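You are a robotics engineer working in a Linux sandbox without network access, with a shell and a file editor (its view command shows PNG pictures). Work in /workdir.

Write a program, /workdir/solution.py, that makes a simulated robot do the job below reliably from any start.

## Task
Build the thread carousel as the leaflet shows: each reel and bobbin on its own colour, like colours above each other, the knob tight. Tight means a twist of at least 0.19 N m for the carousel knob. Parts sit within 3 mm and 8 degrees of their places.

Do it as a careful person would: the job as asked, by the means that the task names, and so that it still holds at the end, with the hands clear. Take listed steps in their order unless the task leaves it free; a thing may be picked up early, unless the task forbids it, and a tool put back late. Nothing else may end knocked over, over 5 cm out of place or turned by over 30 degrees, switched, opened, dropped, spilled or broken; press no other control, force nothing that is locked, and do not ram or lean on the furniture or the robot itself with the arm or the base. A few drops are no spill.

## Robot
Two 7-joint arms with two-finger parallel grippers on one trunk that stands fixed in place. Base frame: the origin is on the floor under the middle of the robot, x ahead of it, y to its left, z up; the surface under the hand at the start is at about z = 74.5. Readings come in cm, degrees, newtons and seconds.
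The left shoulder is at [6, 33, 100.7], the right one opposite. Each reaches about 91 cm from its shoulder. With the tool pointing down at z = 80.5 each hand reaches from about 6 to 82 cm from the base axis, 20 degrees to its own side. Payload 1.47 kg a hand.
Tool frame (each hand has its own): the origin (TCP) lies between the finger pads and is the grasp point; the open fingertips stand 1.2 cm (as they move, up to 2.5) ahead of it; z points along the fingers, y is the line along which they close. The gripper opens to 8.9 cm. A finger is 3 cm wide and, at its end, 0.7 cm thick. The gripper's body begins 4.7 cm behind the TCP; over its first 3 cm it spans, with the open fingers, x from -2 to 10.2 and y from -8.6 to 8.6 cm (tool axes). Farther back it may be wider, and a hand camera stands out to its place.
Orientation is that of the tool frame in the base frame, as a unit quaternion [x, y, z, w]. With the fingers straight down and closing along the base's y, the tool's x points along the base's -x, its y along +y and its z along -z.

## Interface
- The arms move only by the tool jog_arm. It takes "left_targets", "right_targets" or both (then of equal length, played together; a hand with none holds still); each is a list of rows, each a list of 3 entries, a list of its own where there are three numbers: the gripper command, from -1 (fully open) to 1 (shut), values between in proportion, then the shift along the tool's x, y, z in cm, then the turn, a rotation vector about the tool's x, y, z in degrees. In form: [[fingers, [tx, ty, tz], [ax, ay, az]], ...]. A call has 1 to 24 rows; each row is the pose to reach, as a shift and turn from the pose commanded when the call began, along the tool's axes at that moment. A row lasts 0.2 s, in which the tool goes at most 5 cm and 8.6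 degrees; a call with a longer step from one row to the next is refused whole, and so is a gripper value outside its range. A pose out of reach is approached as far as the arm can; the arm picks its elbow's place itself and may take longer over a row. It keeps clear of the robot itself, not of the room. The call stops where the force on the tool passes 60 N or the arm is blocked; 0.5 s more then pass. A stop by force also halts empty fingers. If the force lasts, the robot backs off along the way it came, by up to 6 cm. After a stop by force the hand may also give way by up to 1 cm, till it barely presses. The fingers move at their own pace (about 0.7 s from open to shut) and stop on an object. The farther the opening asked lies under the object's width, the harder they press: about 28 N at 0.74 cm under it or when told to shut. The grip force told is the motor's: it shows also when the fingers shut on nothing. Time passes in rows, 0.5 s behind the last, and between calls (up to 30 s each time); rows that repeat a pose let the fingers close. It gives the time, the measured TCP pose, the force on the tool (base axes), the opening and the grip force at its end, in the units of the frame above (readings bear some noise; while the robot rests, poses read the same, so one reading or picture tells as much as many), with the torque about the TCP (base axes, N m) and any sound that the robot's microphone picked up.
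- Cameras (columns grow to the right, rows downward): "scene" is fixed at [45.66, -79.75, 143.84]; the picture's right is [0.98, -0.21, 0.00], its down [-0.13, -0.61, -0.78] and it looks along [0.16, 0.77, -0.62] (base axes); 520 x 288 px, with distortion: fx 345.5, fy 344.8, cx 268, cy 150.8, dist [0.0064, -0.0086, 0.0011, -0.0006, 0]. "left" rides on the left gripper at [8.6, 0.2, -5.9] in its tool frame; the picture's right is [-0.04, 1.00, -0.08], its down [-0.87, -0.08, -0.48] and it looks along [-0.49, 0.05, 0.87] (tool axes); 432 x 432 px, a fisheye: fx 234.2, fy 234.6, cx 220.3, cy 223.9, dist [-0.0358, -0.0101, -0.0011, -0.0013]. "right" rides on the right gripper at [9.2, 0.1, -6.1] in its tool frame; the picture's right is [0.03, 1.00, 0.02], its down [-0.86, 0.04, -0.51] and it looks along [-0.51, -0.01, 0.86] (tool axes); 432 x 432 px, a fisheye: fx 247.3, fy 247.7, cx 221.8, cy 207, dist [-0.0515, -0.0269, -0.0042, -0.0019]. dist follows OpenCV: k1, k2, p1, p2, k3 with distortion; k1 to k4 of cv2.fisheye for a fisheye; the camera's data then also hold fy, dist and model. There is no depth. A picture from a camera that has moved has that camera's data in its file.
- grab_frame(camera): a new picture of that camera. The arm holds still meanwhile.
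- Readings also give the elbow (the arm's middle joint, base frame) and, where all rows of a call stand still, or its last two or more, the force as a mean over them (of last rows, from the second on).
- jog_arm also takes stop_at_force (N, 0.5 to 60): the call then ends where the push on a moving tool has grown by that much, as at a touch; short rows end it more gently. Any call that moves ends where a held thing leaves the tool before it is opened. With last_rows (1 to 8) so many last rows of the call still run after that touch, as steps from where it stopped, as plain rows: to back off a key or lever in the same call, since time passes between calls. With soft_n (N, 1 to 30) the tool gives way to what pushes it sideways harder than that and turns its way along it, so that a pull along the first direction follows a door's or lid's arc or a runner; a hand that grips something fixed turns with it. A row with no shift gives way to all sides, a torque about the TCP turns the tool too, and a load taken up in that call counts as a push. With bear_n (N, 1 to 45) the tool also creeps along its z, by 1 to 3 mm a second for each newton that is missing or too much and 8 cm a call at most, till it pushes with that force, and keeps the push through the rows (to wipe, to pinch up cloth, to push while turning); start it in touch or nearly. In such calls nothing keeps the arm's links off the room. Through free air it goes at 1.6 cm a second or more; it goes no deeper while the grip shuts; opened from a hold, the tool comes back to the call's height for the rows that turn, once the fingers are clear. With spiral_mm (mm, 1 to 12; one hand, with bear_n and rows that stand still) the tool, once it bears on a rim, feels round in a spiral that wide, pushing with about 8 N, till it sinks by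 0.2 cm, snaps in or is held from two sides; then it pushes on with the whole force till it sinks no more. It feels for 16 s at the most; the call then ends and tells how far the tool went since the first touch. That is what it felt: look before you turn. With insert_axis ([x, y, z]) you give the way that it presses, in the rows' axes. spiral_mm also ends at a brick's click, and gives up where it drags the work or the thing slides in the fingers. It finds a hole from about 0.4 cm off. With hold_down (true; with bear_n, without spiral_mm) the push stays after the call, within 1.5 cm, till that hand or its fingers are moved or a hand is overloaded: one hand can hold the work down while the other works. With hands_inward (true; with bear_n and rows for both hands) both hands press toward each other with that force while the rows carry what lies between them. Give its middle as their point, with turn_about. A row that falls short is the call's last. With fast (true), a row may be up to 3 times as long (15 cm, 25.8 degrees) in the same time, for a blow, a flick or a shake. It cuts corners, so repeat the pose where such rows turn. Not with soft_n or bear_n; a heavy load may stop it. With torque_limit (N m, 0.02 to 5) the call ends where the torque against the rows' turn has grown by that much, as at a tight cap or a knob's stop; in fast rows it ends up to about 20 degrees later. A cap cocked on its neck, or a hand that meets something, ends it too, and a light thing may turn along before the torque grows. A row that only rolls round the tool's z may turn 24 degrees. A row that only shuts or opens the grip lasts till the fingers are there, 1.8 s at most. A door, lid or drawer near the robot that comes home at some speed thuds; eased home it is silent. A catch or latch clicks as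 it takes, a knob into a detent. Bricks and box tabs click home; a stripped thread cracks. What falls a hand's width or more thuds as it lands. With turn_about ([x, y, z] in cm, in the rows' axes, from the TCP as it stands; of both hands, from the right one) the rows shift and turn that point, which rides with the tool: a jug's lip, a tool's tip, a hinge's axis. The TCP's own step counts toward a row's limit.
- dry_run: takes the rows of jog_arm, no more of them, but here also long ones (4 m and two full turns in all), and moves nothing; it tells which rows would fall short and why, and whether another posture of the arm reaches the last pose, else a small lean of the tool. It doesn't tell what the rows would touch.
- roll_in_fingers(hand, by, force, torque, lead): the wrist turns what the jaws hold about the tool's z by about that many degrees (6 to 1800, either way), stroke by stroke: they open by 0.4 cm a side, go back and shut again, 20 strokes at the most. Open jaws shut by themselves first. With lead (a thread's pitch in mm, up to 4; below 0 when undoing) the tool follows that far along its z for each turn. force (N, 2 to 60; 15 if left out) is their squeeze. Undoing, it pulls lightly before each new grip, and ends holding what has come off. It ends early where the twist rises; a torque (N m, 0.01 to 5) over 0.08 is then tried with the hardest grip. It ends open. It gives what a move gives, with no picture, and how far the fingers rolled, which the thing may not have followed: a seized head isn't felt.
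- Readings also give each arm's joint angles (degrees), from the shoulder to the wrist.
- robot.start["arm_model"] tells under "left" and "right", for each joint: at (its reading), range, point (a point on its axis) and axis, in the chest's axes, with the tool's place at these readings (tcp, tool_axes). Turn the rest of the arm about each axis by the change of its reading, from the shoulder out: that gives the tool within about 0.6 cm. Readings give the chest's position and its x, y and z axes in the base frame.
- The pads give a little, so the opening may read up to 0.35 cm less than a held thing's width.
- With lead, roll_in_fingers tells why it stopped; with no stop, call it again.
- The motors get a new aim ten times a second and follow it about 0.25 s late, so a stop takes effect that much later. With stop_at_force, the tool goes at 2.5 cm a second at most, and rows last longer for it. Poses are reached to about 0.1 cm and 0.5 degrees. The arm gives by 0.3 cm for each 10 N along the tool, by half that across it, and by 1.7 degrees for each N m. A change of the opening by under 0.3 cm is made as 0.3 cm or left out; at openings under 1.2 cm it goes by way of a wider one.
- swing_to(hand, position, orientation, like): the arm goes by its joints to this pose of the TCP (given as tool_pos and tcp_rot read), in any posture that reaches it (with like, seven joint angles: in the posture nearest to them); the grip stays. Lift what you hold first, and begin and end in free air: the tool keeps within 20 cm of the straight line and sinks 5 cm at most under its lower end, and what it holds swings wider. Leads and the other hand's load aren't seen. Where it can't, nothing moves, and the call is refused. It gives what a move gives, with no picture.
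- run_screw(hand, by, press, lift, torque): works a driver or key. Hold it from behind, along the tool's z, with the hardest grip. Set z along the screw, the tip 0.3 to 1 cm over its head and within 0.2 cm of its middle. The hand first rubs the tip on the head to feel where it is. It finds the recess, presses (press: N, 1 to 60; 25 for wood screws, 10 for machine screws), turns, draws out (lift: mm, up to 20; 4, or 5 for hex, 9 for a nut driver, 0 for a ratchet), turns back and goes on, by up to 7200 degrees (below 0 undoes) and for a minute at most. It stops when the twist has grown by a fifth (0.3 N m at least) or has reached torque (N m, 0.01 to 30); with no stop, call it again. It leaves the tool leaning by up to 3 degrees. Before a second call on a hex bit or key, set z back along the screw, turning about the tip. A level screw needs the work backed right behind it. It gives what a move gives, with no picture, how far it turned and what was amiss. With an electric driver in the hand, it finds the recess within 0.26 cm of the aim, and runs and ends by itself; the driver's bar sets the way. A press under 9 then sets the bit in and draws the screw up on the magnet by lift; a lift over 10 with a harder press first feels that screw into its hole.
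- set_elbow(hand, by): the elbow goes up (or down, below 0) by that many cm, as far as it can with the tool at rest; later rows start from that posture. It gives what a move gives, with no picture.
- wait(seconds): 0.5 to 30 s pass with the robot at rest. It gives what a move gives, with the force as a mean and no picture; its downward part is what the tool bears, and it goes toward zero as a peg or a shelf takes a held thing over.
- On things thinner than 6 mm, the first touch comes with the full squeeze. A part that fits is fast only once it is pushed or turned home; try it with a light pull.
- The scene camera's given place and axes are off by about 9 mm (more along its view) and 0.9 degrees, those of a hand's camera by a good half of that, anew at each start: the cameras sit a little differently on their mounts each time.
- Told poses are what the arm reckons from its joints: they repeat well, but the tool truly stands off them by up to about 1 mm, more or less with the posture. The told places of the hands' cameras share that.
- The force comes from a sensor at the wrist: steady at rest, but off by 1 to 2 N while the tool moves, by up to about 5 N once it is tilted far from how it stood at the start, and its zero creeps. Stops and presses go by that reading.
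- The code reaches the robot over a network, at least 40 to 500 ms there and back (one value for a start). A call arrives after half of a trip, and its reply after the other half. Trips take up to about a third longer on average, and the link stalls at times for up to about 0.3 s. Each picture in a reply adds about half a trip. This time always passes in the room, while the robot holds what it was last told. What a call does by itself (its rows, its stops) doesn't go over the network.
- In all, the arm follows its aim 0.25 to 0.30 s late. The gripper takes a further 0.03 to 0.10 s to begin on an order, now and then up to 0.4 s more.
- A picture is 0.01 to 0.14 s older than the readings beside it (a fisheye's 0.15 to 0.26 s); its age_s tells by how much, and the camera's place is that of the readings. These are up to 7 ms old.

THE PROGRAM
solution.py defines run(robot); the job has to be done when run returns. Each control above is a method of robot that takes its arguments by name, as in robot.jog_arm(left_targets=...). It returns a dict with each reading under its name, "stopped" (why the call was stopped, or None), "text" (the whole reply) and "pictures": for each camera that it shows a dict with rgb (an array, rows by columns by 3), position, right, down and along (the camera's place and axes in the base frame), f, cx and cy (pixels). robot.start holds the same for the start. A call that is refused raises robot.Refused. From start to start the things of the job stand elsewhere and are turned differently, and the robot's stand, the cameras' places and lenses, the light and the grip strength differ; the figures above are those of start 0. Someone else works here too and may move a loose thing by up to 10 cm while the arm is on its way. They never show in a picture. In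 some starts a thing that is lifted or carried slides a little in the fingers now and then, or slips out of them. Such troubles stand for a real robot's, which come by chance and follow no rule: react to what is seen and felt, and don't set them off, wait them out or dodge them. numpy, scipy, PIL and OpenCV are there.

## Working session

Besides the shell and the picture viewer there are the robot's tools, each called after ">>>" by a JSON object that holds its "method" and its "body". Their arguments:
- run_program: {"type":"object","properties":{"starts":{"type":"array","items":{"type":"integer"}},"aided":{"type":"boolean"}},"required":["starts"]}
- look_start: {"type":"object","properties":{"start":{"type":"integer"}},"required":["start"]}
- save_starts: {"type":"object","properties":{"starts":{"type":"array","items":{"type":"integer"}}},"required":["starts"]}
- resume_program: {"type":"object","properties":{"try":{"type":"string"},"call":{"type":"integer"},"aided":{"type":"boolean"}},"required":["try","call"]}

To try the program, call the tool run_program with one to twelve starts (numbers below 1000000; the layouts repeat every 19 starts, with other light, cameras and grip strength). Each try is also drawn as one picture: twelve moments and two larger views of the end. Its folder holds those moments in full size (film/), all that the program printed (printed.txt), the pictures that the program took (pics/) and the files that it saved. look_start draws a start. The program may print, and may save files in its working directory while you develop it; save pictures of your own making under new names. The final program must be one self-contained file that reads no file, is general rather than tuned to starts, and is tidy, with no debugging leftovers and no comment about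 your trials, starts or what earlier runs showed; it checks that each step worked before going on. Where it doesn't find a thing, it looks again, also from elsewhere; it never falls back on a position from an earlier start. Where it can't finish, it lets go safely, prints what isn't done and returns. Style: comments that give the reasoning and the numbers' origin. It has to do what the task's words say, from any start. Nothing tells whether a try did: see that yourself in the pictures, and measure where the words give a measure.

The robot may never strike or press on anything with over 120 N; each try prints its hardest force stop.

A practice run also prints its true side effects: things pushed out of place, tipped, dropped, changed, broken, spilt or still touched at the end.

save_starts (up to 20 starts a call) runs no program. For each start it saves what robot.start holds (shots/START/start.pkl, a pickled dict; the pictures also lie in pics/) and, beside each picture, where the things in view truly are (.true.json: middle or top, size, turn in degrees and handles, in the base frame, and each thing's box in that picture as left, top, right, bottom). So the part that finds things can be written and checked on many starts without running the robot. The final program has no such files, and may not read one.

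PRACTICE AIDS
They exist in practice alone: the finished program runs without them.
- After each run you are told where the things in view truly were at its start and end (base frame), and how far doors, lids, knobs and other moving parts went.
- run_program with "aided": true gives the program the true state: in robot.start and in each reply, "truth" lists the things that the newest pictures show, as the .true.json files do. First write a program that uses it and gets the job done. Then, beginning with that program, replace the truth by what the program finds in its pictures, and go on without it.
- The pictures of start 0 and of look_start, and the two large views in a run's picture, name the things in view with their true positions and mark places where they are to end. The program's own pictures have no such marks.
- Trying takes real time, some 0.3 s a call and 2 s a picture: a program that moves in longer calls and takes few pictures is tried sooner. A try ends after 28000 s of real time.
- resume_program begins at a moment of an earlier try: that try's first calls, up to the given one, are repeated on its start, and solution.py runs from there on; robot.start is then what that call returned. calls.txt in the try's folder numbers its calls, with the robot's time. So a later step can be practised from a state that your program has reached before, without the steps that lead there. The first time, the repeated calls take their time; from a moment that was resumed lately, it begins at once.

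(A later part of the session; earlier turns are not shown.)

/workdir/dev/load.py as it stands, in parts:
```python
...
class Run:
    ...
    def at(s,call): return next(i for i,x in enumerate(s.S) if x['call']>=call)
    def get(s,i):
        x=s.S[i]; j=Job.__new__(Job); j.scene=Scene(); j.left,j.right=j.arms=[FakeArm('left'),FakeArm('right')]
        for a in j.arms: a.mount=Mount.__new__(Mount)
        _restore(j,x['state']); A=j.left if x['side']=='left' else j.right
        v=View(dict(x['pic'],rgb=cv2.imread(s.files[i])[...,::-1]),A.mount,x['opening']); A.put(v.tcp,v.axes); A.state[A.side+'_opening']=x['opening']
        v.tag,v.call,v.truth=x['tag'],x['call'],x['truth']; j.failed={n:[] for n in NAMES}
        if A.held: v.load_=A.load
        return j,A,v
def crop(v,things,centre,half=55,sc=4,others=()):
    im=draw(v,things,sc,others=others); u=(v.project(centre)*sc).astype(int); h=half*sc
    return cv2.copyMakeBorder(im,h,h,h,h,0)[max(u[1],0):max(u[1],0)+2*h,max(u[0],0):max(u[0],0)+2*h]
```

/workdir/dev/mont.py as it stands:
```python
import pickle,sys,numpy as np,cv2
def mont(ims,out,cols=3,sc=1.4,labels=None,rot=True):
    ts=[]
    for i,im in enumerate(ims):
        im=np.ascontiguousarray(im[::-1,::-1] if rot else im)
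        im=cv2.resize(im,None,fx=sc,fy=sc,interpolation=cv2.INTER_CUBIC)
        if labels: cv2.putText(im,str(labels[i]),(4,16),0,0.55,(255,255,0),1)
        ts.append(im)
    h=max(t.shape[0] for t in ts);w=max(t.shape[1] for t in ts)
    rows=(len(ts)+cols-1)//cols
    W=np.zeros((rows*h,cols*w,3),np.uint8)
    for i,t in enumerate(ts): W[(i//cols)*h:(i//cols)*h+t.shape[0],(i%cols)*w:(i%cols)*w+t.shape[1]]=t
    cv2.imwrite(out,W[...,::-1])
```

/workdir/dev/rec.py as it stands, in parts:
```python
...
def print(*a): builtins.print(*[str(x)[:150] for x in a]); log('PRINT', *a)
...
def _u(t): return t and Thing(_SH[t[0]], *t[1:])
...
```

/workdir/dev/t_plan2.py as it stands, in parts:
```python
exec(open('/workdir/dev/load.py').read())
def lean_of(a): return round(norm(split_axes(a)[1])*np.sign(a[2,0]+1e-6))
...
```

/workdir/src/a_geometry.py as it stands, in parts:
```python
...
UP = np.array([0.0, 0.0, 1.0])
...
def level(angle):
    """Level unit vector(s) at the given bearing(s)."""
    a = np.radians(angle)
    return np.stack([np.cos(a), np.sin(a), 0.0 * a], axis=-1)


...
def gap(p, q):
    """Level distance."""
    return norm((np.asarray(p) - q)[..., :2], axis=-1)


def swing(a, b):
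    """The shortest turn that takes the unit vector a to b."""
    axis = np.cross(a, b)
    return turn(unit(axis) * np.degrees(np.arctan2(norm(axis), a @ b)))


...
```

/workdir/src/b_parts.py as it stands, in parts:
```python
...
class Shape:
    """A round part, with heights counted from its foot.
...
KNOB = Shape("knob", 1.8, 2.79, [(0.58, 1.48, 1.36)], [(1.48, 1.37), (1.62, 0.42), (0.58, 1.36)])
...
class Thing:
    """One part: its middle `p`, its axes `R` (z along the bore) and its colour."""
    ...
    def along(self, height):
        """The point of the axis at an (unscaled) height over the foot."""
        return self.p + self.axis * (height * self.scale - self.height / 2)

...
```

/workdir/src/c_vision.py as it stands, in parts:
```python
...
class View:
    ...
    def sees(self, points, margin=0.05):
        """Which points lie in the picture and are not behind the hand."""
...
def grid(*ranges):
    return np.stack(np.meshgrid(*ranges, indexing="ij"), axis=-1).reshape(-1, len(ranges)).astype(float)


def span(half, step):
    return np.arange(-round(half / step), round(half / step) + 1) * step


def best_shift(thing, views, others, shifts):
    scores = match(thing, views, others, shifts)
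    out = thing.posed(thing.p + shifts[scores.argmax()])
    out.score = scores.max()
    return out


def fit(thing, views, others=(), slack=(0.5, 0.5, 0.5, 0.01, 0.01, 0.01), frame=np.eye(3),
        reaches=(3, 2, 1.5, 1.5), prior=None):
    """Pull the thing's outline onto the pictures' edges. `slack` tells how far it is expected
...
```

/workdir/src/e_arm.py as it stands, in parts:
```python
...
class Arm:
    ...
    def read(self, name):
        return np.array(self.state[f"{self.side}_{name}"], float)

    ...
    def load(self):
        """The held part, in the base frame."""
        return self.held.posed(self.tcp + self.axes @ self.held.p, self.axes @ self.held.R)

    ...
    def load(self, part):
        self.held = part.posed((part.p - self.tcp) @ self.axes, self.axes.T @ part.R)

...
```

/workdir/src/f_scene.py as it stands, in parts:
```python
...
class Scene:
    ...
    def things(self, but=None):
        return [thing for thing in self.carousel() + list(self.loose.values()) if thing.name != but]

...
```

View /workdir/dev/o.png

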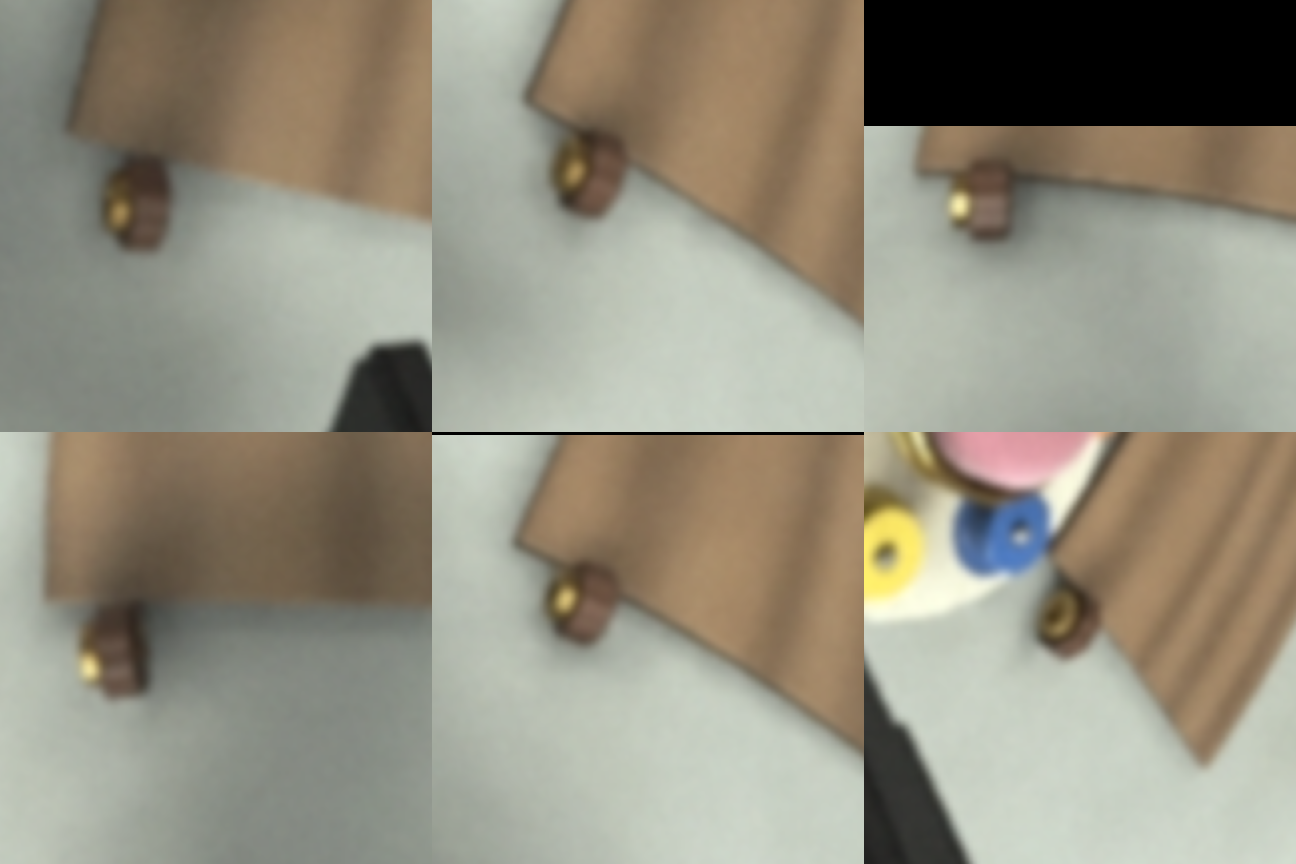

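>>> {"method": "save_starts", "body": {"starts": [1000,1001,1002,1003,1004,1005,1006,1007,1008,1009,1010,1011,1012,1013,1014,1015,1016,1017,1018,1019]}}

```text
shots/1000: start.pkl, pics/000_scene.true.json, pics/000_right.true.json, pics/000_left.true.json
shots/1001: start.pkl, pics/000_scene.true.json, pics/000_right.true.json, pics/000_left.true.json
shots/1002: start.pkl, pics/000_scene.true.json, pics/000_right.true.json, pics/000_left.true.json
shots/1003: start.pkl, pics/000_scene.true.json, pics/000_right.true.json, pics/000_left.true.json
shots/1004: start.pkl, pics/000_scene.true.json, pics/000_right.true.json, pics/000_left.true.json
shots/1005: start.pkl, pics/000_scene.true.json, pics/000_right.true.json, pics/000_left.true.json
shots/1006: start.pkl, pics/000_scene.true.json, pics/000_right.true.json, pics/000_left.true.json
shots/1007: start.pkl, pics/000_scene.true.json, pics/000_right.true.json, pics/000_left.true.json
shots/1008: start.pkl, pics/000_scene.true.json, pics/000_right.true.json, pics/000_left.true.json
shots/1009: start.pkl, pics/000_scene.true.json, pics/000_right.true.json, pics/000_left.true.json
shots/1010: start.pkl, pics/000_scene.true.json, pics/000_right.true.json, pics/000_left.true.json
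shots/1011: start.pkl, pics/000_scene.true.json, pics/000_right.true.json, pics/000_left.true.json
shots/1012: start.pkl, pics/000_scene.true.json, pics/000_right.true.json, pics/000_left.true.json
shots/1013: start.pkl, pics/000_scene.true.json, pics/000_right.true.json, pics/000_left.true.json
shots/1014: start.pkl, pics/000_scene.true.json, pics/000_right.true.json, pics/000_left.true.json
shots/1015: start.pkl, pics/000_scene.true.json, pics/000_right.true.json, pics/000_left.true.json
shots/1016: start.pkl, pics/000_scene.true.json, pics/000_right.true.json, pics/000_left.true.json
shots/1017: start.pkl, pics/000_scene.true.json, pics/000_right.true.json, pics/000_left.true.json
shots/1018: start.pkl, pics/000_scene.true.json, pics/000_right.true.json, pics/000_left.true.json
shots/1019: start.pkl, pics/000_scene.true.json, pics/000_right.true.json, pics/000_left.true.json
```

```bash
cd /workdir && ls shots | wc -l; cat > /tmp/a.py <<'E'
import json,glob,collections
C=collections.Counter(); odd=[]
for d in sorted(glob.glob('/workdir/shots/*')):
    T={}
    for f in glob.glob(d+'/**/*.true.json',recursive=True):
        x=json.load(open(f)); x=x if isinstance(x,list) else x.get('things',x)
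        for t in x: T[t['name']]=t
    for n,t in T.items():
        if 'tilt' in t:
            k=[w for w in ('reel','bobbin','knob','dish','cushion','spacer','deck','base') if w in n]
            if k: C[(k[-1],int(round(t['tilt']/10)*10))]+=1
print(sorted(C.items()))
E
python /tmp/a.py
```

```text
40
[(('base', 0), 40), (('bobbin', 0), 280), (('reel', 0), 268), (('reel', 20), 2), (('reel', 90), 10), (('spacer', 0), 40)]
```

```bash
cd /workdir && cat dev/t_det2.py dev/t_det3.py dev/t_plan2.py; cat > /tmp/a.py <<'E'
exec(open('/workdir/dev/load.py').read())
from scipy.optimize import minimize
R=Run('015_start30')
V=[R.get(R.at(c))[2] for c in (547,549,551,553,555,557)]
j=R.get(R.at(547))[0]; S=j.scene
best=max((best_shift(Thing(KNOB,S.scale,[52,-17.5,S.table+1.36],swing(UP,level(w))),V[:4],S.things(),grid(span(3,.15),span(3,.15),[0])) for w in range(0,360,15)),key=lambda t:t.score)
print(best.p,best.axis,best.score)
for sgn in (1,-1):
  for r in (.7,.8,.85,.9,.95,1.0):
   for h in (-.1,0,.1):
    K=Shape("knob", 1.8, 2.79, [(0.58, 1.48, 1.36),(h,.58,r)], [(1.48, 1.37), (1.62, 0.42), (0.58, 1.36),(h,r),(h,.42)])
    ax=best.axis*sgn; c=best.along(1.03)-ax*.13
    t=fit(Thing(K,S.scale,c,swing(UP,ax)),V,S.things(),slack=(.5,.5,.5,15,15,15),reaches=(3,3,2,2,1.5,1.5))
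    print(sgn,r,h,t.p-[0,0,S.table],t.axis,round(t.score,2))
    if t.score>globals().get('bs',0): bs=t.score; bt=t
ims=[crop(v,[bt],bt.p,27,8) for v in V]
cv2.imwrite('/workdir/dev/o.png',np.vstack([np.hstack(ims[:3]),np.hstack(ims[3:])])[...,::-1])
E
python /tmp/a.py
```

```text
exec(open('/workdir/dev/load.py').read())
LEFT=[(SPACER,None)]+[(sh,c) for sh in (REEL,BOBBIN) for c in COLOURS]
for k in eval(sys.argv[1]):
    V,s,tz,b=survey_of(k,'left'); t0=time.time(); V=V[-6:]
    F=find_parts(LEFT,s,(W:=Sweep(V,(36,-5),(92,56))),resting_places(W,tz,[b],False),[b]); T=truth_things(V[-1].truth,s); E=[]; note=''
    for t in T:
        n=t.name
        if n not in LEFT: continue
        if n not in F: note+=f' MISSING {title(n)} {t.p} {t.true_tilt}'; continue
        f=F[n]; E.append(f.p-t.p)
        if norm(f.p-t.p)>.45 or abs(f.tilt-t.true_tilt)>2 or t.true_tilt>2 or f.score<.48: note+=f' [{title(n)} {norm(f.p-t.p):.2f} t{f.tilt:.0f}/{t.true_tilt} sc {f.score:.2f}]'
    print(f'{k} {time.time()-t0:.0f}s {np.abs(E).max(0)} {note}',flush=True)
exec(open('/workdir/dev/load.py').read())
POS=pickle.load(open('dev/pos.pkl','rb')); W=[(s,None) for s in (DISH,CUSHION,KNOB)]; out=[]
for k in eval(sys.argv[1]):
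    V,s,tz,b=survey_of(k,'right'); V=V[-6:]; deck=Thing(DECK,s,*POS[k]['deck'])
    F=find_parts(W,s,(SW:=Sweep(V,(29,-60),(91,10))),resting_places(SW,tz,[b,deck],False),[b,deck])
    out.append(f'{k}:'+' '.join(f'{F[n].score:.2f}'+('!' if gap(F[n].p,POS[k][n[0].name][0])>.4 else '')+(f't{F[n].tilt:.0f}' if F[n].tilt>2 else '') if n in F else 'MISS' for n in W))
print(' | '.join(out))
exec(open('/workdir/dev/load.py').read())
def lean_of(a): return round(norm(split_axes(a)[1])*np.sign(a[2,0]+1e-6))
rng=np.random.default_rng(int(sys.argv[1]))
for name in eval(sys.argv[2]):
  out=[]
  for it in range(10):
    S=scene_of(rng.integers(19)); j=Job.__new__(Job); j.scene=S; j.arms=[FakeArm('left'),FakeArm('right')]; j.failed={n:[] for n in NAMES}
    for a in j.arms: a.parked=False
    S.base=S.base.posed(S.work_spot(j.arms)); t=S.loose.pop(name); S.deck=S.seat((DECK,None))
    while True:
        p=t.p+(S.base.p-t.p)*rng.uniform(0,.8)+rng.normal(0,4,3); p[2]=S.floor(p)+t.radius; t2=t.posed(p,swing(UP,level(rng.uniform(0,360))))
        if len(sys.argv)>3: p[2]=S.floor(p)+t.height/2; t2=t.posed(p,turn([180,0,0]))
        if norm(S.obstacles(None)[:,None]-t2.surface(),axis=2).min()>.7 and gap(p,S.base.p)>11: break
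    S.loose[name]=t2; line=''
    for r in range(5):
        c=j.best_grasp(name)
        if not c: line+='NOGRASP'; break
        A,g=c; A.put(g[1],g[2]); A.load=S.loose.pop(name)
        if A.held.axis[2]<-.97 and S.seating(A): line+='ok'; break
        d=S.setting_down(A)
        if not d: line+='NOSET'; break
        A.put(d[1],d[2]); t=A.load; drop=t.surface()[:,2].min()-S.table; line+=f'{lean_of(g[2])}>{lean_of(d[2])}t{t.tilt:.0f}d{drop:.1f} '
        S.loose[name]=S.settled(t.posed(t.p-drop*UP),35); A.held=None
    out.append(line)
  print(title(name),' | '.join(out),flush=True)
[ 51.4  -16.3   76.79] [ 0.26 -0.97  0.  ] 0.325435824184155
1 0.7 -0.1 [ 51.45 -16.28   1.32] [ 0.36 -0.93  0.  ] 0.43
1 0.7 0 [ 51.44 -16.26   1.35] [ 0.37 -0.93 -0.02] 0.42
1 0.7 0.1 [ 51.43 -16.24   1.33] [ 0.37 -0.93 -0.02] 0.4
1 0.8 -0.1 [ 51.46 -16.29   1.34] [ 0.35 -0.94  0.01] 0.43
1 0.8 0 [ 51.44 -16.26   1.34] [ 0.36 -0.93 -0.02] 0.42
1 0.8 0.1 [ 51.43 -16.24   1.35] [ 0.36 -0.93 -0.02] 0.4
1 0.85 -0.1 [ 51.46 -16.3    1.33] [ 0.35 -0.94  0.02] 0.43
1 0.85 0 [ 51.45 -16.27   1.34] [ 0.36 -0.93 -0.01] 0.42
1 0.85 0.1 [ 51.43 -16.24   1.37] [ 0.36 -0.93 -0.02] 0.41
1 0.9 -0.1 [ 51.46 -16.31   1.34] [ 0.34 -0.94  0.03] 0.43
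1 0.9 0 [ 51.45 -16.28   1.35] [ 0.36 -0.93 -0.01] 0.43
1 0.9 0.1 [ 51.43 -16.25   1.37] [ 0.36 -0.93 -0.01] 0.41
1 0.95 -0.1 [ 51.46 -16.31   1.35] [ 0.34 -0.94  0.03] 0.42
1 0.95 0 [ 51.45 -16.28   1.36] [ 0.36 -0.93 -0.  ] 0.43
1 0.95 0.1 [ 51.43 -16.26   1.36] [ 0.36 -0.93 -0.01] 0.41
1 1.0 -0.1 [ 51.46 -16.31   1.36] [ 0.35 -0.94  0.02] 0.42
1 1.0 0 [ 51.45 -16.29   1.36] [ 0.36 -0.93  0.01] 0.42
1 1.0 0.1 [ 51.44 -16.27   1.34] [ 0.37 -0.93 -0.  ] 0.41
-1 0.7 -0.1 [ 51.52 -16.49   1.38] [-0.36  0.93  0.02] 0.34
-1 0.7 0 [ 51.52 -16.49   1.38] [-0.36  0.93  0.02] 0.35
-1 0.7 0.1 [ 51.49 -16.43   1.41] [-0.35  0.93  0.07] 0.4
-1 0.8 -0.1 [ 51.52 -16.49   1.38] [-0.36  0.93  0.02] 0.34
-1 0.8 0 [ 51.52 -16.49   1.38] [-0.36  0.93  0.02] 0.34
-1 0.8 0.1 [ 51.5  -16.43   1.41] [-0.35  0.93  0.07] 0.39
-1 0.85 -0.1 [ 51.52 -16.49   1.38] [-0.36  0.93  0.02] 0.34
-1 0.85 0 [ 51.52 -16.49   1.38] [-0.37  0.93  0.02] 0.35
-1 0.85 0.1 [ 51.49 -16.43   1.42] [-0.35  0.94  0.06] 0.38
-1 0.9 -0.1 [ 51.52 -16.49   1.38] [-0.36  0.93  0.02] 0.34
-1 0.9 0 [ 51.51 -16.49   1.38] [-0.36  0.93  0.02] 0.34
-1 0.9 0.1 [ 51.49 -16.43   1.42] [-0.35  0.93  0.07] 0.39
-1 0.95 -0.1 [ 51.52 -16.49   1.37] [-0.36  0.93  0.03] 0.34
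-1 0.95 0 [ 51.51 -16.48   1.38] [-0.36  0.93  0.03] 0.35
-1 0.95 0.1 [ 51.49 -16.43   1.42] [-0.35  0.94  0.07] 0.38
-1 1.0 -0.1 [ 51.52 -16.48   1.37] [-0.36  0.93  0.03] 0.34
-1 1.0 0 [ 51.51 -16.48   1.38] [-0.36  0.93  0.02] 0.35
-1 1.0 0.1 [ 51.49 -16.43   1.42] [-0.35  0.94  0.07] 0.38
```

View /workdir/dev/o.png

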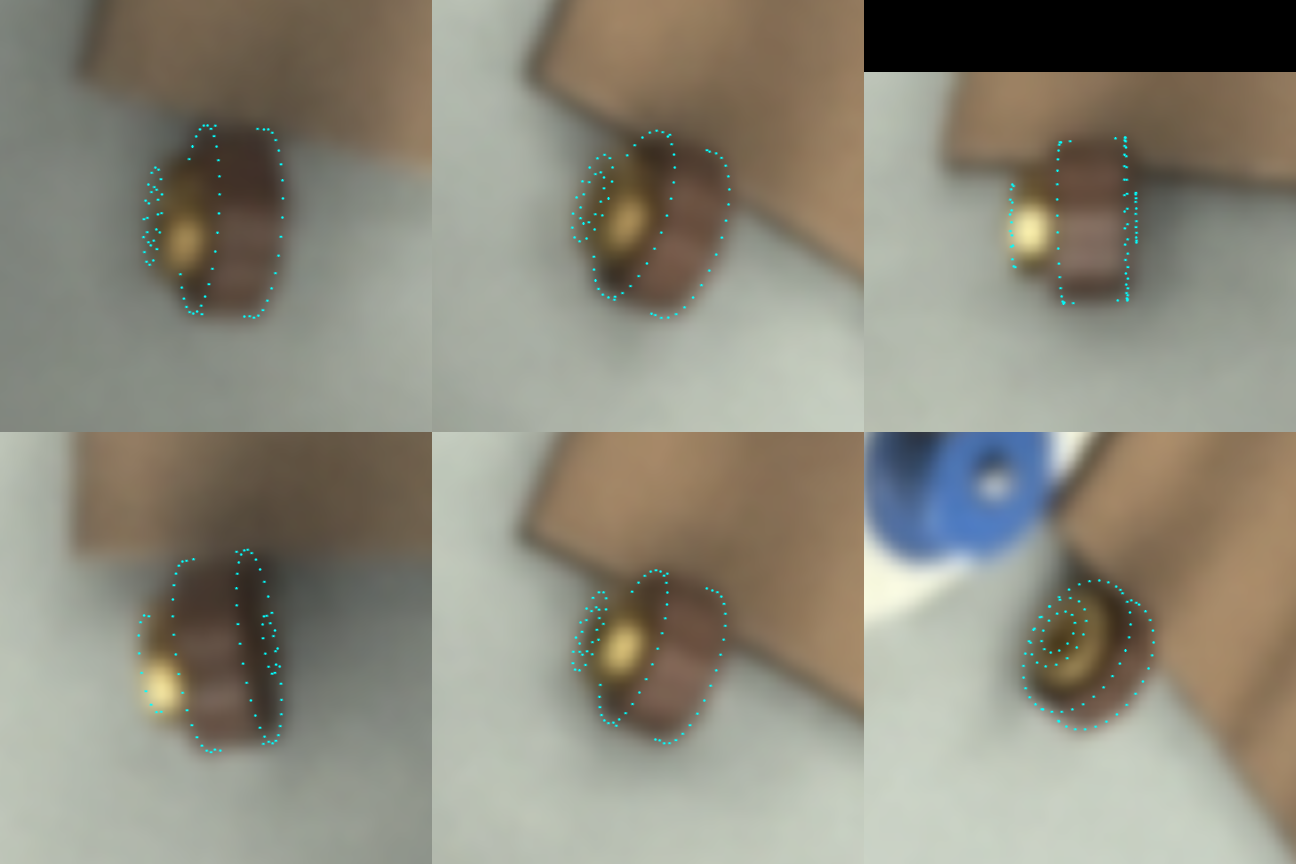

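```bash
cd /workdir && cat > /tmp/a.py <<'E'
exec(open('/workdir/dev/load.py').read())
ims=[]
for run in ('015_start30','015_start31','014_start20'):
    R=Run(run); n=0
    t=None
    for i in range(len(R.S)-1,0,-1):
        x=R.S[i]
        L=[_u(q) for q in x['state']['loose'] if q[0]=='knob']
        if L and x['tag'].startswith('pick') and L[0].tilt<5:
            j,A,v=R.get(i)
            if gap(A.tcp,L[0].p)<3: t=L[0]; ims.append(crop(v,[t],t.p,40,4)); break
    t=next(_u(q) for x in R.S for q in x['state']['loose'] if q[0]=='knob')
    V=[R.get(i)[2] for i in range(9,16)]; V=[v for v in V if v.sees(t.p[None],1)[0]]; V.sort(key=lambda v:-gap(v.eye,t.p))
    ims+=[crop(v,[t] if k==1 else [],t.p,20,8) for k,v in enumerate((V*3)[:3])]
cv2.imwrite('/workdir/dev/o.png',np.vstack([np.hstack(ims[k:k+4]) for k in (0,4,8)])[...,::-1])
E
python /tmp/a.py
```

```text
(no output)
```

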